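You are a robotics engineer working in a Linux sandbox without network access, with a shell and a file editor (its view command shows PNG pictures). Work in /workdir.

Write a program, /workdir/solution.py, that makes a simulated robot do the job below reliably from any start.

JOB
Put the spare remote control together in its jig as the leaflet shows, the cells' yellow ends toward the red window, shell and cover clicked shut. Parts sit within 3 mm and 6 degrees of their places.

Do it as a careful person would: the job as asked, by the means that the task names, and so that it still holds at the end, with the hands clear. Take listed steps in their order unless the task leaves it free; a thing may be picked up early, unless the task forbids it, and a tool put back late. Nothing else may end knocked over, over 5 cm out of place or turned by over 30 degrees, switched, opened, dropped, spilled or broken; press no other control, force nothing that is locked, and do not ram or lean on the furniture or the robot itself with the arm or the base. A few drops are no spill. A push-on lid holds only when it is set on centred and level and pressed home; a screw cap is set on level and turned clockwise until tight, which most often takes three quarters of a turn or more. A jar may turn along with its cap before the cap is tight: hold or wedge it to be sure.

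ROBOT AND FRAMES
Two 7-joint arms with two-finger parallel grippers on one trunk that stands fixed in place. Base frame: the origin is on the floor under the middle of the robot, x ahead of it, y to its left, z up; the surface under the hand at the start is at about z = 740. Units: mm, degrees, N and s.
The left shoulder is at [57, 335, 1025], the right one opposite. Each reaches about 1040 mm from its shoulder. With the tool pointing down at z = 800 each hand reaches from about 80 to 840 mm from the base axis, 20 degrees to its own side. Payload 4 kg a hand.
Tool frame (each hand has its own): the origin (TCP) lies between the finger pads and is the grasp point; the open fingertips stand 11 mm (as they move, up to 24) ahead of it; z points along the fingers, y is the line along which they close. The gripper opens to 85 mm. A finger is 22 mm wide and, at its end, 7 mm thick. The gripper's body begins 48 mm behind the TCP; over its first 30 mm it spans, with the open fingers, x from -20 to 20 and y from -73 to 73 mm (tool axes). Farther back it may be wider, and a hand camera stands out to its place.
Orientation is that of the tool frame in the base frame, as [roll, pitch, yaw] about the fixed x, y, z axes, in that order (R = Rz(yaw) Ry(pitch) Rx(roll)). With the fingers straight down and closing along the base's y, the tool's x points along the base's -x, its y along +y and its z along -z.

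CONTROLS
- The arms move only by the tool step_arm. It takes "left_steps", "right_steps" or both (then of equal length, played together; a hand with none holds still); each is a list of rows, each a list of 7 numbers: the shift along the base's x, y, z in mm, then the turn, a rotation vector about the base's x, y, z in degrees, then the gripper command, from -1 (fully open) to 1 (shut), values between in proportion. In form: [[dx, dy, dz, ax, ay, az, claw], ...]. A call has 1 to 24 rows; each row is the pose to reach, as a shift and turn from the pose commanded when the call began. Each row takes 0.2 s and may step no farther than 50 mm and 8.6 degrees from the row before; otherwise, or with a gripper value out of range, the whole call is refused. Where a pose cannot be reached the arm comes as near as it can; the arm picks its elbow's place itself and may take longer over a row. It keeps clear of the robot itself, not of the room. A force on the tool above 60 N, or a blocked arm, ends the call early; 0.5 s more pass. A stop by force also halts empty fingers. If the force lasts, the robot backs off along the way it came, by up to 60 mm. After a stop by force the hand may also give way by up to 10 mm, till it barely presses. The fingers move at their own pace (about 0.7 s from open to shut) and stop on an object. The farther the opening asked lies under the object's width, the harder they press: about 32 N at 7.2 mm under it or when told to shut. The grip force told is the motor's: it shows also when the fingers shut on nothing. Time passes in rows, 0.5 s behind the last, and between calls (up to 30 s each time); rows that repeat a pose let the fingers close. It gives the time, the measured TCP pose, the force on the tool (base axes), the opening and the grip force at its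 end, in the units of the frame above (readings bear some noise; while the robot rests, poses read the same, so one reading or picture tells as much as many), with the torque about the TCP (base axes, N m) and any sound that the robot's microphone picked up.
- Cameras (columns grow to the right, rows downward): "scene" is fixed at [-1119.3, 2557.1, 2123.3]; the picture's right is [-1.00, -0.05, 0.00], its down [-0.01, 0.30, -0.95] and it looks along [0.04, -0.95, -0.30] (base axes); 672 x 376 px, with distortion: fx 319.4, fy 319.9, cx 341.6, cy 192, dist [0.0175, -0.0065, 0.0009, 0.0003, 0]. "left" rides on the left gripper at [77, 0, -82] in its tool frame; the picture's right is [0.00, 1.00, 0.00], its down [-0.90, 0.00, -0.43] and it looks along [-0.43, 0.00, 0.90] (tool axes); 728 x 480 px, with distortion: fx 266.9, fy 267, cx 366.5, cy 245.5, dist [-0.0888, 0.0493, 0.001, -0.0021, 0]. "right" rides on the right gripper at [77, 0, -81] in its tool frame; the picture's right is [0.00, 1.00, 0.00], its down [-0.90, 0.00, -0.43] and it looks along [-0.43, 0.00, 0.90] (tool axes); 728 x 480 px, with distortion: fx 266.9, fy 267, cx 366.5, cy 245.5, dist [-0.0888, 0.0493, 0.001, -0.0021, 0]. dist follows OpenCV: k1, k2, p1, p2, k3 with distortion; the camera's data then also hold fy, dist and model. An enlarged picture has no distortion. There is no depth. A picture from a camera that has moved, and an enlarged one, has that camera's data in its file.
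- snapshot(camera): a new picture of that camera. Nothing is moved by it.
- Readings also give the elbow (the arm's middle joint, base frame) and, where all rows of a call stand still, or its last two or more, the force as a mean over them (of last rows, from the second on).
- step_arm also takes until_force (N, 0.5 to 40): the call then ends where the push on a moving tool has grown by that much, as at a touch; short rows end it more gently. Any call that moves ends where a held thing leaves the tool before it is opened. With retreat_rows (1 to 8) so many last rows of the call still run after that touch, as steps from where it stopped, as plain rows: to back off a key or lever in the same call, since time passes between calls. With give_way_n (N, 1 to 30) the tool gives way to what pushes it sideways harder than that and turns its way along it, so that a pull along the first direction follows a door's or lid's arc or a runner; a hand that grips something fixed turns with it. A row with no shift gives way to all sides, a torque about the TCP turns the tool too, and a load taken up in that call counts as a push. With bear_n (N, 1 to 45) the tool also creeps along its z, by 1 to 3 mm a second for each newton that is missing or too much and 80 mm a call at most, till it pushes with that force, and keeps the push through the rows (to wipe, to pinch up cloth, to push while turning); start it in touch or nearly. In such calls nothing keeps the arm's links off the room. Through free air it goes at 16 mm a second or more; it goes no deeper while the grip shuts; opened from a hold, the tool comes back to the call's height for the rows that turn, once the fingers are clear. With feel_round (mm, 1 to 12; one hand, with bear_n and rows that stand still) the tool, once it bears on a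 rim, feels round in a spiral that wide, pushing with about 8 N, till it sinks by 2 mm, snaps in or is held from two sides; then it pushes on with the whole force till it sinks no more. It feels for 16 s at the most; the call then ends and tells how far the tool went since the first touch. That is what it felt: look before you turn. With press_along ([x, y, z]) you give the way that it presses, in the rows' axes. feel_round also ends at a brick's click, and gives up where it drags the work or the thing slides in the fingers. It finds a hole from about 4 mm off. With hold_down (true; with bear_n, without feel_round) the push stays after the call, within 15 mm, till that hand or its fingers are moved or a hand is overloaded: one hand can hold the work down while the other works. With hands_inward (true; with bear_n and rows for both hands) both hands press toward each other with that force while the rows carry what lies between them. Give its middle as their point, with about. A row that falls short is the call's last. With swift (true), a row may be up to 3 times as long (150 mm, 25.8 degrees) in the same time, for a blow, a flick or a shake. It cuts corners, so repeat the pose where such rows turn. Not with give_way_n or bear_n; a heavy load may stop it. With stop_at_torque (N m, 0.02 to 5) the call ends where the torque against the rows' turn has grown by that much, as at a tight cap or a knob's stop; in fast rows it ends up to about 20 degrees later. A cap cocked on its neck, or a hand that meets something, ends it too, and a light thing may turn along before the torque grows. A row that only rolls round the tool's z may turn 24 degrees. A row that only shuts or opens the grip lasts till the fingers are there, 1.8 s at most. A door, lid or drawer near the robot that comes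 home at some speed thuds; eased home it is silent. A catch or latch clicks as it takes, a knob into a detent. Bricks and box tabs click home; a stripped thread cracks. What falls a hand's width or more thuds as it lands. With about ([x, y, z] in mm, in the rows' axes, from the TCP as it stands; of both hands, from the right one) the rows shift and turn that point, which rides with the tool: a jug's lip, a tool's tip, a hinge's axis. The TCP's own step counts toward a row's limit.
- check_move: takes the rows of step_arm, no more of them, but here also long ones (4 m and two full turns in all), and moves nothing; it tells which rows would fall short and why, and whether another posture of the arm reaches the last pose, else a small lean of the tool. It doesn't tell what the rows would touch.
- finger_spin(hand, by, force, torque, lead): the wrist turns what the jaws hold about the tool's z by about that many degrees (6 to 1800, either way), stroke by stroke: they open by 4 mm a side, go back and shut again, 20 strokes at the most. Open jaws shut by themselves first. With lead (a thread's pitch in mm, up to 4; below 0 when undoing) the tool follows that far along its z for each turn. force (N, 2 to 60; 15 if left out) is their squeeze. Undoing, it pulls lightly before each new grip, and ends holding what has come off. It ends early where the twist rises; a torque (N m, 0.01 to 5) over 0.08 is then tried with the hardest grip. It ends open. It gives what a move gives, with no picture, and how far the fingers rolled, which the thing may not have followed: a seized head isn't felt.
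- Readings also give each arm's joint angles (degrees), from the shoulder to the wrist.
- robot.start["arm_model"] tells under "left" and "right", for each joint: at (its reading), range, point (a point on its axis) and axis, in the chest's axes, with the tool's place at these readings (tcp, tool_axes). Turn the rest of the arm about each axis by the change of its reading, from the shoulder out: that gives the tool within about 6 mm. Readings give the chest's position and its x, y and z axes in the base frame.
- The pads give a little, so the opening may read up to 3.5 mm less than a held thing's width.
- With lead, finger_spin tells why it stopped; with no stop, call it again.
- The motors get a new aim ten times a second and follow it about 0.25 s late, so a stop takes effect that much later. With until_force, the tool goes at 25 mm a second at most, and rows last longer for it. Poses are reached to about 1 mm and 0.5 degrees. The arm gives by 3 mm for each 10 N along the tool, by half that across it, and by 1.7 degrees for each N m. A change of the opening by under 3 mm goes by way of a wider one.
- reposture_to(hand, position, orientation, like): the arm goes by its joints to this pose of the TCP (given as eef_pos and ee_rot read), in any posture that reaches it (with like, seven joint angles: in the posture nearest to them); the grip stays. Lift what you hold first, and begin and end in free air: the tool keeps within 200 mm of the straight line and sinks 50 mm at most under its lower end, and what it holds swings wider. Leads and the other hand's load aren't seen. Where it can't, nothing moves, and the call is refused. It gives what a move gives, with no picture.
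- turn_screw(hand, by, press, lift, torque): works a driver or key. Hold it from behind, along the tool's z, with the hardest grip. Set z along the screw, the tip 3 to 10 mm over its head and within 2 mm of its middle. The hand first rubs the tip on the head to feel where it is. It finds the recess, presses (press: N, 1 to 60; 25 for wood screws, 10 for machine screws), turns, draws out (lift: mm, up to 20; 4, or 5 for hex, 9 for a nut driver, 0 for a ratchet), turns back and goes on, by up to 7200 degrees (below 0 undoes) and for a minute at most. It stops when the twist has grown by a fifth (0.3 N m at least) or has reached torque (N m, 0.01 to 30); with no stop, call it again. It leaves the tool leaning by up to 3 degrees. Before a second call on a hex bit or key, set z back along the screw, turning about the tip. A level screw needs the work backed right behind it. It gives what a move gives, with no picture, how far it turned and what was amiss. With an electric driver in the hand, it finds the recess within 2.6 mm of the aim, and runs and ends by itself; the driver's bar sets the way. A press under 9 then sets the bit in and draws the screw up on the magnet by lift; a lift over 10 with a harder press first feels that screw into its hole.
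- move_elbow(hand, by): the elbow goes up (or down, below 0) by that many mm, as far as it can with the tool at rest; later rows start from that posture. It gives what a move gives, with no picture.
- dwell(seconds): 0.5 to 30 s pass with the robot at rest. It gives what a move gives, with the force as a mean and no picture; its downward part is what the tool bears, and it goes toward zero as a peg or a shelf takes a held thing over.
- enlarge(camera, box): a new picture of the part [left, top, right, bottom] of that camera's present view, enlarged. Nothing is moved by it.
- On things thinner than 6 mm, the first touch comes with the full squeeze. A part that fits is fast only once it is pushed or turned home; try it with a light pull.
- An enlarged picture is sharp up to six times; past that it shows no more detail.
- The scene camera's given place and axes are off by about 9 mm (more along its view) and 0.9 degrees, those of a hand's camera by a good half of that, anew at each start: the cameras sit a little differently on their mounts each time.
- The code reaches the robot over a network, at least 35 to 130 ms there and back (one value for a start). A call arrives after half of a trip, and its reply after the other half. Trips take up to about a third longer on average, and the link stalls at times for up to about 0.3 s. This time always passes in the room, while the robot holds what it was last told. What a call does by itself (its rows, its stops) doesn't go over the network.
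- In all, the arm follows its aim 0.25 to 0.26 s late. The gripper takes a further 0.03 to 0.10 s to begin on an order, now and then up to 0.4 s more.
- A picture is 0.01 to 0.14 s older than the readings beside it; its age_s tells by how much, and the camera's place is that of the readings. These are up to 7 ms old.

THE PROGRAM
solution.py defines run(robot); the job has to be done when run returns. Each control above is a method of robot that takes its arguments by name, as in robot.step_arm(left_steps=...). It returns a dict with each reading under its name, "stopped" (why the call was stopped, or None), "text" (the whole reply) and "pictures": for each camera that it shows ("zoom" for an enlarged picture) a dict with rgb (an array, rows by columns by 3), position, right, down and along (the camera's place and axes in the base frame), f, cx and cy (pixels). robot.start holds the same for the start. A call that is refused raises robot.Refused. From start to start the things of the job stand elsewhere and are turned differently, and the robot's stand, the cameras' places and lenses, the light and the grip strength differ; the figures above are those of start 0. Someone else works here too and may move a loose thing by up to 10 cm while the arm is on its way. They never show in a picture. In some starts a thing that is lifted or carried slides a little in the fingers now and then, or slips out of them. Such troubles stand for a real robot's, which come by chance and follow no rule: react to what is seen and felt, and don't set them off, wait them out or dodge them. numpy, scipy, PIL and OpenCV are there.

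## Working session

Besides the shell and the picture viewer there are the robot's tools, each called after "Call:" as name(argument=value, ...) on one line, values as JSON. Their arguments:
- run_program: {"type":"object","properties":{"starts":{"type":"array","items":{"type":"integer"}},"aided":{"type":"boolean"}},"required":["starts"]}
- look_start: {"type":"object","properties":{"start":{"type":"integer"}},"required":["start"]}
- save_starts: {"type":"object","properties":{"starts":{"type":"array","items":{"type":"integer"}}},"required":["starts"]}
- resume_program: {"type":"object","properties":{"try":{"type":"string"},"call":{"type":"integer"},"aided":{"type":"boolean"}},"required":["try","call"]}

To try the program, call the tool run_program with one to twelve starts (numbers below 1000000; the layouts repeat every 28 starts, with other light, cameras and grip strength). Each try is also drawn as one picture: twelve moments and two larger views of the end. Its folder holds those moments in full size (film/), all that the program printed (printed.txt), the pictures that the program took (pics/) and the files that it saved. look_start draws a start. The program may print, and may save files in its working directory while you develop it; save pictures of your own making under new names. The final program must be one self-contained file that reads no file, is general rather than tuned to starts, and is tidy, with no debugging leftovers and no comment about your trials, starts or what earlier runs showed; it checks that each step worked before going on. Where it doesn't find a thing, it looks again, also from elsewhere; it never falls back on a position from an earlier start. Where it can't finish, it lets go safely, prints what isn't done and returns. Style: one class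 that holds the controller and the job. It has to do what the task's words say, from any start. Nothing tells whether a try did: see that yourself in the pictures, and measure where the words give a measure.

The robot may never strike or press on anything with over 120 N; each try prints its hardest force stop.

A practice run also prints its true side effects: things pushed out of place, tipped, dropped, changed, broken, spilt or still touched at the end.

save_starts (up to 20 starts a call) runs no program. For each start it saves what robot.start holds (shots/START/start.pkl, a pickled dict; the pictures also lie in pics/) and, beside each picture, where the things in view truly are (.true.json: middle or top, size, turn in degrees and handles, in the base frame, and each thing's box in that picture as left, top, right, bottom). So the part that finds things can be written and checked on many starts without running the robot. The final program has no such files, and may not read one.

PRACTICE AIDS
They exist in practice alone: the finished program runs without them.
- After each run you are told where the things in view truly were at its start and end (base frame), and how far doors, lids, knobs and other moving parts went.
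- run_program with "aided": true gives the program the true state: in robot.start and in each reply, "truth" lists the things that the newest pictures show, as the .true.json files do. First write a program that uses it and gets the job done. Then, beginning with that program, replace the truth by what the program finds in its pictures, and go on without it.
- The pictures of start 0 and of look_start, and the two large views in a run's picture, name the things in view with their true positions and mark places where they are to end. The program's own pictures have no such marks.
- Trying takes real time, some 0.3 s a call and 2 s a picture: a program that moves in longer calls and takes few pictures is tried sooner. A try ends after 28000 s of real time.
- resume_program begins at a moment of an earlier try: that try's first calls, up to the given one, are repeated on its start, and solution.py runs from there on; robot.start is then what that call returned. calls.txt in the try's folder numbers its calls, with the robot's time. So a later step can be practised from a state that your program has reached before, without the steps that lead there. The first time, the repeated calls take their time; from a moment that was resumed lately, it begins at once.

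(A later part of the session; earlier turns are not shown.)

```bash
cd /workdir; cat src/d_see.py src/e_look.py
```

```text
    # ------------------------------------------------------------------ seeing

    def shoot(self, hand, points=None, box=(0, 0, 1, 1)):
        """An enlarged picture from a hand's camera that takes in these points, or this share of its view."""
        lens, tool = self.lens[hand], self.tool(hand)
        size = np.array(lens["rgb"].shape[1::-1], float)
        box = np.tile(size, 2) * box
        if points is not None:
            local = apply(inv(tool @ self.mount[hand]), points)
            rays = local[:, :2] / np.maximum(local[:, 2:], 20)
            pixels = np.clip(rays * lens["f"] + (lens["cx"], lens["cy"]), 0, size)
            half = size * np.clip((np.ptp(pixels, axis=0) / size).max(), 1 / 6, 0.8) / 2
            middle = np.clip((pixels.min(0) + pixels.max(0)) / 2, half, size - half)
            box = np.r_[middle - half, middle + half]
        zoom = self.robot.enlarge(camera=hand, box=box.tolist())["pictures"]["zoom"]
        image = cv2.GaussianBlur(zoom["rgb"].astype(np.float32), (0, 0), 0.8) * self.balance[hand]
        return SimpleNamespace(hand=hand, tool=tool, gap=self.gap(hand), image=image, maps={},
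                               f=zoom["f"], centre=np.array([zoom["cx"], zoom["cy"]]))

    @staticmethod
    def white_balance(image):
        """Gains for red, green and blue that give the mats their true colour."""
        red, green, blue = image.reshape(-1, 3).T + 2.0
        mat = (blue > 1.8 * red) & (blue > 60) & (blue < 240)
        if mat.sum() < 500:
            return np.ones(3, np.float32)
        return np.float32([0.59 * np.median(green[mat] / red[mat]), 1, 1.39 * np.median(green[mat] / blue[mat])])

    def camera(self, picture):
        return picture.tool @ self.mount[picture.hand]

    def project(self, picture, points, camera=None):
        local = apply(inv(self.camera(picture) if camera is None else camera), points)
        return local[..., :2] / np.maximum(local[..., 2:], 5) * picture.f + picture.centre

    def unproject(self, picture, pixels, height):
        camera = self.camera(picture)
        rays = np.c_[(pixels - picture.centre) / picture.f, np.ones(len(pixels))] @ camera[:3, :3].T
        return camera[:3, 3] + rays * (height - camera[2, 3]) / np.minimum(rays[:, 2:], -0.05)

    def covered(self, picture, pose, boxes, margin=0.0):
        """The part of a picture that these boxes cover."""
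        mask = np.zeros(picture.image.shape[:2], np.uint8)
        for corners in corners_of(np.array(boxes) + np.tile((-margin, margin), 3)):
            pixels = self.project(picture, apply(pose, corners))
            cv2.fillConvexPoly(mask, cv2.convexHull(np.clip(pixels, -2e4, 2e4).astype(np.int32)), 1)
        return mask > 0

    def finger_boxes(self, gap):
        inner, tip = gap / 2, self.tip(gap)
        return np.array(both_boxes([(-11, 11, inner, inner + 7, tip - 37.5, tip),
                                    (-8, 8, inner, inner + 13, tip - 45, tip - 8),
                                    (-20, 20, min(inner, 10), inner + 31, -75, tip - 40)]))

    def colour(self, picture, name):
        """A map of how far each pixel has this colour."""
        if name not in picture.maps:
            logs = np.log(picture.image + 2)
            warmth, pink = logs[..., 0] - logs[..., 2], logs[..., 0] + logs[..., 2] - 2 * logs[..., 1]
            if name == "open":
                shade = ~self.covered(picture, picture.tool, self.finger_boxes(picture.gap), 2.5)
                shade[[0, -1]] = shade[:, [0, -1]] = False
            elif name == "light":
                shade = logs.mean(2)
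            elif name == "odd":
                shade = self.oddness(picture, np.dstack([warmth, pink, logs.mean(2)]))
            else:
                low, high, least, most = COLOURS[name]
                inside = np.min([warmth - low, high - warmth, pink - least, most - pink], axis=0)
                shade = np.clip(0.5 + inside / 0.12, 0, 1)
            picture.maps[name] = shade.astype(np.float32)
        return picture.maps[name]

    def oddness(self, picture, shades):
        """How far each pixel differs from the wood or the mat round it."""
        scale = min(1, (self.camera(picture)[2, 3] - self.table) / picture.f)
        small = cv2.resize(shades, None, fx=scale, fy=scale, interpolation=cv2.INTER_AREA)
        usual = cv2.medianBlur(np.clip((small + (2, 2, -1.5)) * 60, 0, 255).astype(np.uint8), 19)
        usual = cv2.resize(usual / 60 - (2, 2, -1.5), shades.shape[1::-1])
        odd = norm((shades - usual) * (1, 1.5, 1), axis=2)
        return np.clip(odd / 0.2 - 0.5, 0, 1) * (1 - self.colour(picture, "blue"))

    def facing(self, model, pose, eye):
        """The turn that makes a round thing's model face the eye."""
        _, y, z = apply(inv(pose), eye)
        return frame(roll=np.degrees(np.arctan2(-y, z)) if model.round else 0)

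    def agreement(self, model, poses, pictures, blanks, close=False):
        """How well the colours in these pictures agree with each pose of a thing; about 1 at best.

        Close poses are much alike, so that it is known which of the thing's surroundings it covers.
        """
        score, contrast = np.zeros(len(poses)), np.zeros(len(poses))
        for colour, weight, points in model.patches:
            total, count = np.zeros(len(poses)), np.zeros(len(poses))
            for picture, blank in zip(pictures, blanks):
                eye, local = self.camera(picture)[:3, 3], points
                if close:
                    local = apply(self.facing(model, poses[0], eye), points)
                    if weight < 0 and len(points) > 40 and not model.round:
                        local = local[~crossed(model.boxes, local, apply(inv(poses[0]), eye), 0.5, True)]
                places = local @ poses[:, :3, :3].transpose(0, 2, 1) + poses[:, None, :3, 3]
                limit = np.array(blank.shape[::-1]) - 1
                x, y = np.clip(self.project(picture, places) + 0.5, 0, limit).astype(int).transpose(2, 0, 1)
                blanked = blank[y, x] > (places[..., 2] + 1) * (weight > 0)
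                seen = self.colour(picture, "open")[y, x] * ~(blanked & model.level)
                total += (self.colour(picture, colour)[y, x] * seen * (~blanked | (colour == "light"))).sum(1)
                count += seen.sum(1)
            if colour == "light":
                contrast += weight * total / np.where(count > 0, count, np.nan)
            else:
                missing = np.maximum(0, (0.8 if weight > 0 else 0.2) * len(points) - count)
                score += weight * (total + missing * (weight < 0)) / (count + missing)
        return score + 0.3 * np.tanh(np.nan_to_num(contrast))

    def polish(self, model, pose, pictures, blanks, rise=0.0):
        """Improves a rough pose by trying out ever smaller changes."""
        random = np.random.default_rng(0)
        reach = 1 / norm(model.high - model.low)
        sizes = np.array([4, 4, 4, 3, 4, 3 + 250 * reach]) * (1, 1, *[not model.level] * 3, 1)
        sizes[2:5] *= 1 if len(pictures) > 1 else 0.3
        sizes[2:4] = sizes[2] + rise, sizes[3] * (not model.round)
        for _ in range(10):
            steps = random.normal(size=(120, 6)) * sizes
            steps[0] = 0
            poses = np.array([pose @ twist(step) for step in steps])
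            scores = self.agreement(model, poses, pictures, blanks, True)
            lean = np.degrees(np.arccos(np.minimum(poses[:, 2, 2], 1)))
            best = np.argsort(1e-4 * lean ** 2 - scores)[:12]
            pose = pose @ twist(steps[best].mean(0))
            sizes = 0.5 * sizes + 0.5 * np.sqrt((steps[best] ** 2).mean(0))
        return self.agreement(model, pose[None], pictures, blanks, True)[0], pose

    def guesses(self, model, picture, blank, near, radius):
        """Level poses of a thing that agree with the colours in one picture, with their scores."""
        colour, _, points = model.patches[0]
        size = norm(model.high - model.low)
        anchor = points[norm(points - points.mean(0), axis=1).argmin()]
        rows, columns = np.nonzero(self.colour(picture, colour) * self.colour(picture, "open") * (blank < np.inf) > 0.5)
        heights = np.maximum(self.table + model.base, blank[rows, columns, None] - model.low[2])
        seeds = self.unproject(picture, np.c_[columns, rows], heights + anchor[2])
        seeds = seeds[(norm(seeds - self.camera(picture)[:3, 3], axis=1) < 520)
                      & (seeds[:, 1] > self.bench[0]) & (seeds[:, 1] < self.bench[1] - 25)
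                      & (norm(seeds[:, :2] - near[:2], axis=1) < radius + norm(anchor))]
        seeds = seeds[np.unique(np.round(seeds[:, :2] / min(2 + size / 35, 7)) @ (1, 1e4), return_index=True)[1]]
        if not len(seeds):
            return []
        turns = np.array([frame(yaw=yaw) @ frame(-anchor) for yaw in np.arange(0, 360, np.clip(900 / size, 3, 12))])
        poses = np.tile(turns, (len(seeds), 1, 1))
        poses[:, :3, 3] += np.repeat(seeds, len(turns), axis=0)
        sparse = SimpleNamespace(level=model.level, patches=[(c, w, p[::7] if len(p) > 20 else p) for c, w, p in model.patches])
        poses = poses[np.argsort(-self.agreement(sparse, poses, [picture], [blank]))[:1500]]
        scores = self.agreement(model, poses, [picture], [blank])
        return [(scores[best], poses[best]) for best in np.argsort(-scores)[:400] if scores[best] > 0.2]

    def blank(self, picture, others, beneath):
        """A map of the height up to which the other things explain each pixel; without limit unless they may lie beneath."""
        tops = np.zeros(picture.image.shape[:2])
        for name, pose in others.items():
            for box, corners in zip(MODELS[name].boxes, corners_of(MODELS[name].boxes)):
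                mask = self.covered(picture, pose, [box], 1.5)
                tops[mask] = np.maximum(tops[mask], apply(pose, corners)[:, 2].max() if name in beneath else np.inf)
        return tops

    def search(self, name, pictures, others, near=np.zeros(3), radius=np.inf, count=3, dropped=False):
        """The likeliest places of a thing in these pictures, the best first.

        The other things are blanked out. A dropped part may lie on top of them, or have fallen over.
        """
        others = {other: pose for other, pose in others.items() if "mat" in name or "mat" not in other}
        beneath = [other for other in others if dropped and other != "leaflet" and MODELS[other] is not MODELS[name]]
        blanks = [self.blank(picture, others, beneath) for picture in pictures]
        covers, finds = [(pose, MODELS[other].boxes) for other, pose in others.items()], []
        for model in [MODELS[name]] + FALLEN.get(name, []) * dropped:
            for pose in self.shortlist(model, pictures, blanks, near, radius, count):
                pose = self.polish(model, pose, pictures, blanks)[1]
                finds.append(max((self.measure(model, pose @ frame(yaw=turn), pictures, blanks, covers)
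                                  for turn in model.turns), key=lambda find: find.score))
                finds[-1].pose = finds[-1].pose @ model.stance
        return sorted(finds, key=lambda find: -find.score)

    def shortlist(self, model, pictures, blanks, near, radius, count):
        """The guesses that agree best with all the pictures and are not alike."""
        guesses = [guess for picture, blank in zip(pictures, blanks)
                   for guess in self.guesses(model, picture, blank, near, radius)]
        if not guesses:
            return []
        scores, poses = map(np.array, zip(*guesses))
        apart, chosen = np.clip(norm(model.high - model.low) / 6, 15, 30), []
        for pose in poses[np.argsort(-scores - self.agreement(model, poses, pictures, blanks))]:
            if len(chosen) < count and all(norm((pose - other)[:2, 3]) > apart for other in chosen):
                chosen.append(pose)
        return chosen

    def measure(self, model, pose, pictures, blanks, covers):
        """Brings a rough pose to fit the colours and then the edges, and scores it by both."""
        pose = self.polish(model, pose, pictures, blanks)[1]
        doubt = np.array([3.0, 3, *[0.03 if model.level else 3] * 3, 3])
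        doubt[3] *= 0.01 if model.round else 1
        find = self.fit(model, pose, pictures, doubt, covers=covers)
        find.colours = self.agreement(model, find.pose[None], pictures, blanks, True)[0]
        find.score = (find.colours + find.quality) / 2
        return find

    def edges_in_view(self, model, pose, picture, camera, covers):
        """The model's edge points that the picture shows, where they should be, and their directions there."""
        turn = self.facing(model, pose, camera[:3, 3])
        local, ways = apply(turn, model.points), model.ways @ turn[:3, :3].T
        points = apply(pose, local)
        pixels = self.project(picture, points, camera)
        seen = ((pixels > 4) & (pixels < np.array(picture.image.shape[1::-1]) - 5)).all(1)
        solids = [(picture.tool, self.finger_boxes(picture.gap), 1.0)] + [(p, b, -0.25) for p, b in covers]
        for place, boxes, margin in solids + [(pose, model.boxes, -0.25)] * (not model.round):
            seen &= ~crossed(boxes, apply(inv(place), points), apply(inv(place), camera[:3, 3]), margin)
        ways = self.project(picture, apply(pose, local + 0.1 * ways), camera) - pixels
        return local[seen], pixels[seen], ways[seen] / (norm(ways[seen], axis=1, keepdims=True) + 1e-9)

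    @staticmethod
    def find_edges(picture, pixels, ways, reach):
        """Seeks an edge across each direction. Gives the normals, the places found and their weights."""
        normals = ways[:, ::-1] * (1, -1)
        steps = np.arange(-int(2 * reach) - 4, int(2 * reach) + 5) / 2
        lines = (pixels[:, None] + steps[:, None] * normals[:, None]).astype(np.float32)
        shades = np.mean([cv2.remap(picture.image, lines + (aside * ways[:, None]).astype(np.float32), None,
                                    cv2.INTER_LINEAR, borderMode=cv2.BORDER_REPLICATE) for aside in (-2, 0, 2)], 0)
        slope = norm(shades[:, 4:] - shades[:, :-4], axis=2) / (shades.mean((1, 2))[:, None] + 25)
        before, at, after, steps = slope[:, :-2], slope[:, 1:-1], slope[:, 2:], steps[3:-3]
        merit = ((at > before) & (at >= after)) * np.minimum(at, 0.35) * np.exp(-(steps / reach) ** 2)
        best = np.arange(len(pixels)), merit.argmax(1)
        offset = steps[best[1]] + (before - after)[best] / (4 * np.minimum((before - 2 * at + after)[best], -1e-9))
        weights = np.clip((at[best] - 0.03) / 0.12, 0, 1) * (merit[best] > 0)
        return normals, pixels + normals * np.where(weights > 0, offset, 0)[:, None], weights

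    def fit(self, model, pose, pictures, doubt=(5,) * 6, mount_doubt=(1e-4,) * 6, covers=(),
            reaches=(10, 7, 5, 4, 3, 2.5, 2)):
        """Fits a thing's edges to the pictures, and the camera's mount as far as that is in doubt."""
        change, stiffness = np.zeros(12), 1 / np.r_[doubt, mount_doubt] ** 2

        def misses(change):
            place, shift = pose @ twist(change[:6]), twist(change[6:])
            return np.concatenate([((self.project(picture, apply(place, local), self.camera(picture) @ shift)
                                     - found) * normals).sum(1) for picture, local, normals, found, _ in marks])

        for reach in reaches:
            marks = []
            for picture in pictures:
                camera = self.camera(picture) @ twist(change[6:])
                local, pixels, ways = self.edges_in_view(model, pose @ twist(change[:6]), picture, camera, covers)
                if len(local):
                    marks.append((picture, local, *self.find_edges(picture, pixels, ways, reach)))
            if not marks:
                return SimpleNamespace(pose=pose, mount=np.eye(4), quality=0.0)
            strength, miss, step = np.concatenate([mark[4] for mark in marks]), misses(change), np.zeros(12)
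            slopes = np.column_stack([(misses(change + 0.01 * unit) - miss) / 0.01 for unit in np.eye(12)])
            for _ in range(5):
                weighted = slopes.T * strength / (4 + (8 * (miss + slopes @ step) / reach) ** 2)
                step = -np.linalg.solve(weighted @ slopes + np.diag(stiffness), weighted @ miss + stiffness * change)
            change += step
        return SimpleNamespace(pose=pose @ twist(change[:6]), mount=twist(change[6:]),
                               quality=np.mean(strength * (abs(misses(change)) < 1.2)))

    # ------------------------------------------------------------------ looking about

    def note_bench(self, picture):
        """Notes how far to the right and to the left this picture shows the bench."""
        x, middle, _ = picture.tool[:3, 3]
        for y in np.arange(middle - 500, middle + 500, 5):
            pixels = self.project(picture, spread(x - 100, x + 150, y, y, self.table))
            column, row = np.clip(pixels, 0, np.array(picture.image.shape[1::-1]) - 1).astype(int).T
            if np.mean(self.colour(picture, "wood")[row, column] * self.colour(picture, "open")[row, column]) > 0.3:
                self.bench = min(self.bench[0], y), max(self.bench[1], y)

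    def sweep(self, hand, x, ys, yaw):
        """Pictures of the bench from above."""
        pictures = []
        for y in ys:
            place = (x, max(y, self.bench[0] + 150), self.table + 250)
            self.travel(hand, self.within_reach(hand, frame(place, yaw) @ DOWN))
            pictures.append(self.shoot(hand, box=(0.13, 0.03, 0.87, 0.77)))
            self.note_bench(pictures[-1])
        return pictures

    def obstacles(self, hand, *but):
        """Poses and boxes of what this hand has to keep clear of."""
        x, y, z = self.rest_pose(HANDS[hand == "left"])[:3, 3]
        room = np.array([(-2e3, 2e3, -2e3, 2e3, 0, self.table), (-2e3, 2e3, -2e3, self.bench[0], 0, 3e3),
                         (x - 300, x + 95, y - 95, y + 95, z - 25, 3e3)])
        return [(np.eye(4), room)] + [(pose, MODELS[name].boxes) for name, pose in self.things.items()
                                      if name not in but]

    @staticmethod
    def clearance(points, obstacles):
        """The least distance of these points from the obstacles, below zero if they enter one."""
        least = np.inf
        for pose, boxes in obstacles:
            local = apply(inv(pose), points)
            if (np.maximum(boxes[:, 0::2].min(0) - local.max(0), local.min(0) - boxes[:, 1::2].max(0)) < least).all():
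                beyond = np.maximum(boxes[:, 0::2] - local[:, None], local[:, None] - boxes[:, 1::2]).max(2)
                least = min(least, beyond.min())
        return least

    def height_over_support(self, name, pose):
        """How far a part would sink from this pose before it met anything."""
        points, least = apply(pose, MODELS[name].bulk), np.inf
        for place, boxes in self.obstacles(self.active, name):
            local = apply(inv(place), points)[:, None]
            over = (local > boxes[:, 0::2]).all(2) & (local[..., :2] < boxes[:, 1:4:2]).all(2)
            least = (local[..., 2] - boxes[:, 5])[over].min(initial=least)
        return least

    def hand_points(self, gap):
        """Points on the fingers, the gripper, its camera and the wrist."""
        boxes = [*self.finger_boxes(gap)[[2, 5]], (-45, 45, -45, 45, -300, -75), (45, 95, -25, 25, -120, -70)]
        return np.vstack([spread(*box, step=22) for box in boxes]
                         + [spread(*box, step=6) for box in self.finger_boxes(gap)[[0, 1, 3, 4]]])

    def views(self, hand, point, distance, sway=0.0):
        """Tool poses from which the camera can look at a point, leaning outward no more than is needed."""
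        out, obstacles = heading(point - self.arm[hand].shoulder), self.obstacles(hand)
        body, poses = self.hand_points(85), []
        for lean in (0, 10, 20, 30, 40):
            for turn in range(0, 360, 20):
                pose = frame(yaw=out, pitch=-lean, roll=sway) @ frame(yaw=turn) @ DOWN
                pose[:3, 3] = point - apply(pose @ self.mount[hand], (0, 0, distance))
                if self.reaches(hand, pose) and self.clearance(apply(pose, body), obstacles) > 12:
                    poses.append(pose)
            if len(poses) >= 12:
                break
        return poses

    def spread_views(self, hand, point, distance, count, given=(), sway=0.0):
        """So many views that differ most in direction from each other and from the given ones."""
        poses, chosen = self.views(hand, point, distance, sway), list(given)
        for _ in range(min(count, len(poses))):
            def merit(pose):
                rays = [(other @ self.mount[hand])[:3, 2] for other in (pose, *chosen)]
                apart = min([norm(rays[0] - ray) for ray in rays[1:]], default=0)
                return min(apart, 0.6) - 0.5 * max(0, rays[0][2] + 0.85) - abs(
                    self.posture(hand, pose)[0][6] - self.now[hand + "_joint angles"][6]) / 2000
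            chosen.append(max(poses, key=merit))
        side = 1 if self.now[hand + "_joint angles"][6] < 0 else -1
        return sorted(chosen[len(given):], key=lambda pose: side * self.posture(hand, pose)[0][6])

    def surround(self, model, pose, margin):
        return apply(pose, model.corners + margin * np.sign(model.corners - model.middle))

    def solve_mount(self, hand, pictures, rough):
        """Works out where a hand's camera really sits from its pictures of the jig, and where the jig is."""
        sights = []
        for picture in pictures:
            blank = np.zeros(picture.image.shape[:2])
            pose = rough
            for rise in (10, 8, 4):
                pose = self.polish(JIG, pose, [picture], [blank], rise)[1]
            pose = self.fit(JIG, pose, [picture], (5, 5, 5, 1, 1, 3), reaches=(14, 10, 7, 5)).pose
            found = self.fit(JIG, pose, [picture], (3, 3, 3, 1, 1, 1))
            if found.quality > 0.6:
                sights.append((picture, self.project(picture, apply(found.pose, JIG.corners))))
        if len(sights) < 4:
            raise Setback("the jig is not clearly seen")

        def misses(change):
            corners, shift = apply(rough @ twist(change[:6]), JIG.corners), twist(change[6:])
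            return np.concatenate([(self.project(picture, corners, self.camera(picture) @ shift) - pixels).ravel()
                                   for picture, pixels in sights] + [change[6:] / MOUNT_DOUBT, change[2:5] * 30])

        change = least_squares(misses, np.zeros(12), loss="cauchy", f_scale=3).x
        self.mount[hand] = self.mount[hand] @ twist(change[6:])
        found = self.fit(JIG, rough @ twist(change[:6]), pictures, (2, 2, 0.01, 0.01, 0.01, 1), MOUNT_DOUBT,
                         reaches=(5, 4, 3, 2, 2, 2))
        self.mount[hand] = self.mount[hand] @ found.mount
        return found

    def refit(self, name, pictures, pose, doubt):
        covers = [(place, MODELS[other].boxes) for other, place in self.things.items() if other != name]
        return self.fit(MODELS[name], pose, pictures, np.full(6, doubt), covers=covers)

    def close_ups(self, name, pose, hand=None, count=3, distance=160, margin=16):
        """Pictures of a place from several sides."""
        model = MODELS[name]
        middle = apply(pose, model.middle)
        hand = hand or min(HANDS, key=lambda hand: norm(middle - self.arm[hand].shoulder) - 60 * (hand == self.active))
        self.use(hand)
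        self.set_gap(hand, 85, wait=0)
        pictures = []
        for view in self.spread_views(hand, middle, distance, count):
            self.travel(hand, view)
            pictures.append(self.shoot(hand, self.surround(model, pose, margin)))
        return pictures

    def calibrate(self, hand):
        """Looks at the jig from all round."""
        jig, pictures, views = self.things["jig"], [], []
        self.use(hand)
        for x, distance, count in ((0, 180, 3), (-80, 200, 1), (80, 200, 1), (0, 290, 1)):
            for view in self.spread_views(hand, apply(jig, (x, 0, 15)), distance, count, views):
                self.travel(hand, view)
                views.append(view)
                pictures.append(self.shoot(hand, self.surround(JIG, jig, 18)))
        return pictures
```

```bash
cd /workdir; cat src/f_plan.py src/g_handle.py
```

```text
    # ------------------------------------------------------------------ planning

    def seat(self, name):
        """Where a part belongs, going by where its host was last measured."""
        host = PARTS[name].host
        place = self.things[host]
        height = self.table if host == "jig" else self.seat(host)[2, 3]
        return frame((*place[:2, 3], height), heading(place[:3, 0])) @ PARTS[name].seat

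    def holds(self, grips, slides, best_lean=0):
        """The ways to hold a part, each with a cost: its grip and the tool's pose in the part's frame."""
        holds, leans = [], [lean for lean in range(-65, 66, 5) if abs(abs(lean) - best_lean) <= 40 - best_lean / 2]
        for grip, turn, lean, slide in product(grips, (0, 180), leans, slides):
            pose = frame(yaw=grip.turn + turn) @ DOWN @ frame(pitch=lean)
            tip = self.tip(grip.width)
            pose[:3, 3] = (grip.at + apply(frame(yaw=grip.turn), (slide, 0, 0))
                           - apply(pose, (-7 * np.tanh(5 * pose[2, 0]), 0, tip - 3)))
            pose[2, 3] += grip.at[2] - apply(pose, [(-11, 0, tip), (11, 0, tip)])[:, 2].min()
            cost = ((abs(lean) - best_lean) / 12) ** 2 + abs(slide) / 10 + grip.cost
            holds.append(SimpleNamespace(cost=cost, width=grip.width, pose=pose))
        return holds

    def opening_for(self, name, hand, hold, pose):
        """The widest useful opening with which the hand can come down round a part, if there is one."""
        tool, obstacles = pose @ hold.pose, self.obstacles(hand, name)
        if self.reaches(hand, tool, tool @ frame((0, 0, -35)), raised(tool, 35)):
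            shut = self.clearance(apply(tool, self.hand_points(hold.width)), obstacles)
            for extra in (16, 10, 6) if shut > 0.2 else ():
                body = self.hand_points(hold.width + extra)
                way = np.vstack([apply(tool @ frame((0, 0, -back)), body) for back in (0, 15, 30)])
                if (self.clearance(way, obstacles) > min(1.5, shut - 0.1)
                        and self.clearance(way, [(pose, MODELS[name].boxes)]) > 0.5):
                    return hold.width + extra
        return None

    def plan_move(self, name, start, goals, holds, final=False):
        """The best hand and hold that take a part from one pose to one of the others, if any do."""
        options = []
        for hand, hold in product(HANDS, holds):
            if self.reaches(hand, start @ hold.pose):
                cost = hold.cost + self.strain(hand, start @ hold.pose) / 3
                options += [(cost + self.strain(hand, goal @ hold.pose) + rank / 100, hand, hold, goal)
                            for rank, goal in enumerate(goals) if self.reaches(hand, goal @ hold.pose)]
        openings = {}
        for cost, hand, hold, goal in sorted(options, key=lambda option: option[0]):
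            if (hand, id(hold)) not in openings:
                openings[hand, id(hold)] = self.opening_for(name, hand, hold, start)
            if openings[hand, id(hold)] and self.reaches(hand, raised(goal @ hold.pose, 35)):
                if final or self.opening_for(name, hand, hold, goal):
                    return SimpleNamespace(cost=cost, hand=hand, hold=hold, opening=openings[hand, id(hold)],
                                           goal=goal, final=final)
        return None

    def free_spots(self, name):
        """Bare places on the bench for a part, beginning with those that both hands reach with ease."""
        model, obstacles, spots = MODELS[name], self.obstacles("left", name)[1:], []
        radius = norm((model.high - model.low)[:2]) / 2 + 30
        disc = spread(-radius, radius, -radius, radius, 3, step=10)
        disc = disc[norm(disc, axis=1) < radius + 1]
        for spot in sorted(spread(380, 800, -400, 400, self.table, step=20),
                           key=lambda spot: norm(spot[:2] - (490, self.things["jig"][1, 3] / 2))):
            if all(norm(spot - other) > 110 for other in spots) and self.clearance(spot + disc, obstacles) > 5:
                spots.append(spot)
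                yield spot - model.low[2] * UP
        raise Setback(f"no hand can move the {name} to a free place")

    def plan_raising(self, name):
        """A move that stands a fallen part up. The fingers take it leaning one way and set it down leaning the other."""
        model = min(FALLEN[name], key=lambda model: tilt_of(self.things[name] @ inv(model.stance)))
        grip = SimpleNamespace(turn=0, at=0.7 * UP, width=2 * model.high[1], cost=0)
        holds = self.holds([grip], (model.high[0] - 1.5) * np.array([-1, -0.7, 0.7, 1]), 45)
        for hold in holds:
            hold.pose = inv(model.stance) @ hold.pose
        upside_down = frame(2 * MODELS[name].middle * UP, roll=180)
        for spot in self.free_spots(name):
            stops = [frame(spot + UP, yaw) @ flip for flip in (np.eye(4), upside_down) for yaw in range(0, 360, 30)]
            move = self.plan_move(name, self.things[name], stops, holds)
            if move:
                return move

    def plan(self, name):
        """The next move of a part: to its place if a good hold allows that, or else to a spot in between."""
        part, start = PARTS[name], self.things[name]
        if name in FALLEN and tilt_of(start) > 50:
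            return self.plan_raising(name)
        seats = sorted((self.seat(name) @ frame(yaw=turn) for turn in part.turns),
                       key=lambda seat: -seat[:3, 0] @ start[:3, 0])
        holds = self.holds(part.grips, part.slides)
        direct = self.plan_move(name, start, seats, holds, True)
        if direct and direct.cost < 4.5:
            return direct
        for spot in self.free_spots(name):
            stops = sorted((frame(spot, yaw) for yaw in range(0, 360, 30)), key=lambda stop: -stop[:3, 0] @ start[:3, 0])
            onward = [self.plan_move(name, stop, seats, holds, True) for stop in stops]
            least = min([move.cost for move in onward if move], default=np.inf)
            if direct and direct.cost < least + 2.5:
                return direct
            stops = [stop for stop, move in zip(stops, onward) if move and move.cost < least + 0.3]
            move = self.plan_move(name, start, stops, holds + self.holds(part.spare, part.slides)) or direct
            if move:
                return move

    # ------------------------------------------------------------------ handling

    def settle(self, hand, goal, point=None):
        """Lets the arm come to rest at a pose, aiming off as needed. A slight turn brings a point closer still."""
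        self.step(hand, [goal] * 3)
        for _ in range(3):
            miss = (goal - self.tool(hand))[:3, 3]
            self.note('miss', miss, self.now[hand + '_joint angles'][3])  #dev
            if abs(miss).max() < 0.75:
                break
            self.step(hand, [frame(np.round(np.clip(miss, -1, 1))) @ self.aim[hand]] * 3)
        for _ in range(0 if point is None else 3):
            lever = self.tool(hand)[:3, :3] @ point
            miss = (apply(goal, point) - apply(self.tool(hand), point)) * (1, 1, 0)
            if abs(miss).max() < 0.25:
                break
            turn = np.degrees(np.cross(lever, miss)) / (lever @ lever) + untwist(self.aim[hand] @ inv(goal))[3:]
            trimmed = twist(np.r_[0, 0, 0, np.clip(turn, -1.5, 1.5)]) @ goal
            trimmed[:3, 3] = self.aim[hand][:3, 3]
            self.step(hand, [trimmed] * 2)

    def lower(self, hand, goal, force, stride=4.0):
        """Moves to a pose, gently. Tells whether a touch ended the move."""
        return self.glide(hand, goal, stride=stride, until_force=force)

    def lift(self, hand):
        self.glide(hand, self.within_reach(hand, raised(self.aim[hand], 35)), stride=10)

    def pick(self, name, move):
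        """Takes a part and lifts it."""
        hand, hold, model, pose = move.hand, move.hold, MODELS[name], self.things[name]
        tool = pose @ hold.pose
        self.use(hand)
        self.set_gap(hand, move.opening, wait=0)
        self.travel(hand, tool @ frame((0, 0, -35)))
        check = self.refit(name, [self.shoot(hand, self.surround(model, pose, 8))], pose, 1.0)
        self.note('hover', name, untwist(inv(pose) @ check.pose), check.quality)  #dev
        if check.quality < 0.3 or abs(apply(check.pose, model.corners) - apply(pose, model.corners)).max() > 3:
            raise Setback(f"the {name} is not where it was")
        self.lower(hand, tool, 6)
        if norm((self.tool(hand) - tool)[:3, 3]) > 2.5:
            raise Setback(f"the fingers met something over the {name}")
        self.settle(hand, tool)
        self.set_gap(hand, hold.width + 2.8)
        self.set_gap(hand, hold.width - PARTS[name].squeeze, wait=5)
        self.note('grip', name, untwist(inv(tool) @ self.tool(hand)), self.gap(hand))  #dev
        if abs(self.gap(hand) - hold.width) > min(2.5, 0.6 * hold.width):
            self.set_gap(hand, move.opening)
            raise Setback(f"the fingers missed the {name}")
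        gripped = twist(untwist(inv(self.tool(hand)) @ tool) * (1, 0, 1, 0, 1, 0)) @ inv(hold.pose)
        self.held = SimpleNamespace(name=name, hand=hand, gripped=gripped, pose=gripped, gap=self.gap(hand),
                                    upward=abs(pose[2, :3]))
        del self.things[name]
        self.lift(hand)
        self.weigh_up()

    def weigh_up(self):
        """Measures how the part sits in the fingers: as high as it was gripped, unless it is seen to have slid."""
        held, model = self.held, MODELS[self.held.name]
        tool, closing, reaches = self.tool(held.hand), abs(held.gripped[1, :3]), (20, 14, 10, 7, 5, 4, 3, 2.5, 2)
        picture = self.shoot(held.hand, self.surround(model, tool @ held.pose, 12))
        self.keep('held_' + held.name, [picture], tool @ held.gripped)  #dev
        doubt = np.r_[1.5 - closing - 1.3 * held.upward * (1 - closing), 0.5 + 2 * closing]
        fast = max((self.fit(model, tool @ held.gripped, [picture], doubt, reaches=reaches[first:])
                    for first in (0, 2)), key=lambda find: find.quality)
        slid = max((self.fit(model, raised(tool @ held.pose, -sunk), [picture],
                             np.r_[3 - 2.5 * closing, 1 + 4 * closing], reaches=reaches)
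                    for sunk in (0, 3, 6)), key=lambda find: find.quality)
        self.note('held', held.name, untwist(inv(tool @ held.gripped) @ fast.pose), fast.quality, untwist(inv(tool @ held.gripped) @ slid.pose), slid.quality, self.gap(held.hand))  #dev
        sank = (fast.pose - slid.pose)[2, 3] > 1.5
        held.pose = inv(tool) @ (slid if slid.quality > fast.quality + (0.02 if sank else 0.15) else fast).pose

    def insert(self, goal):
        """Lowers the held part into its place, feeling for the way in if it meets a rim."""
        held, hand, part, model = self.held, self.held.hand, PARTS[self.held.name], MODELS[self.held.name]
        seat, (way, level) = self.seat(held.name), part.shove

        def tool_at(*offset):
            return seat @ frame(offset) @ inv(seat) @ goal @ inv(held.pose)

        def sinks_to(height):
            above = (self.tool(hand) @ held.pose - goal)[2, 3]
            self.lower(hand, raised(self.aim[hand], (height or -2) - above), 4, stride=1.5)
            self.note('down', held.name, (x, y), height, untwist(inv(seat) @ self.tool(hand) @ held.pose @ inv(goal) @ seat))  #dev
            return (self.tool(hand) @ held.pose - goal)[2, 3] < height + (1.6 if height else 2.2)

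        for nudges in NUDGES:
            self.travel(hand, tool_at(0, 0, part.depth + 12))
            self.weigh_up()
            foot = apply(held.pose, model.low * UP) if norm(model.high - model.low) < 130 else None
            for x, y in nudges:
                start = tool_at(x - 1.5 * way, y, part.depth + 2)
                self.glide(hand, start, stride=5)
                self.settle(hand, start, foot)
                if not way or sinks_to(level):
                    if way:
                        self.lower(hand, frame(3.5 * way * seat[:3, 0]) @ self.aim[hand], 3, stride=0.5)
                    if sinks_to(part.drop):
                        if part.drop and not way:
                            self.settle(hand, tool_at(0, 0, part.drop + 0.5), foot)
                        return self.let_go(goal)
                self.glide(hand, raised(self.aim[hand], (start - self.aim[hand])[2, 3]), stride=5)
        raise Setback(f"the {held.name} does not go into its place")

    def put_down(self, goal):
        """Sets the held part on the bench."""
        self.travel(self.held.hand, raised(goal, 15) @ inv(self.held.pose))
        self.weigh_up()
        self.glide(self.held.hand, raised(goal, 10) @ inv(self.held.pose), stride=5)
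        self.lower(self.held.hand, raised(self.aim[self.held.hand], -13), 3, stride=1.5)
        self.let_go(goal)

    def let_go(self, pose):
        held, self.held = self.held, None
        self.things[held.name] = pose
        self.set_gap(held.hand, held.gap + 6, wait=4)
        self.lift(held.hand)

    def touch(self, spot, forces):
        """Presses on a spot with shut fingers, harder each time. Gives how far above it they first bore."""
        options = []
        for hand, turn, lean in product(HANDS, (0, 180), range(-20, 21, 5)):
            pose = spot @ frame(yaw=turn) @ DOWN @ frame(pitch=lean) @ frame((0, 0, -self.tip(0)))
            if self.reaches(hand, pose, raised(pose, 25)):
                roll = self.posture(hand, pose)[0][6] - self.now[hand + "_joint angles"][6]
                options.append((abs(lean) / 5 + (hand != self.active) + abs(roll) / 200, hand, pose))
        if not options:
            raise Setback("no hand reaches the place to press")
        _, hand, pose = min(options, key=lambda option: option[0])
        self.use(hand)
        self.set_gap(hand, 0, wait=0)
        self.travel(hand, raised(pose, 25))
        self.lower(hand, raised(pose, -7), forces[0], stride=2)
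        tips = apply(self.tool(hand), [(-11, 0, self.tip(0)), (11, 0, self.tip(0))])
        height = tips[:, 2].min() - spot[2, 3]
        for force in forces[1:] if abs(height) < 2.5 else ():
            self.lower(hand, raised(pose, -3 - force / 2), force, stride=2)
        self.glide(hand, raised(pose, 25), stride=10)
        return height
```

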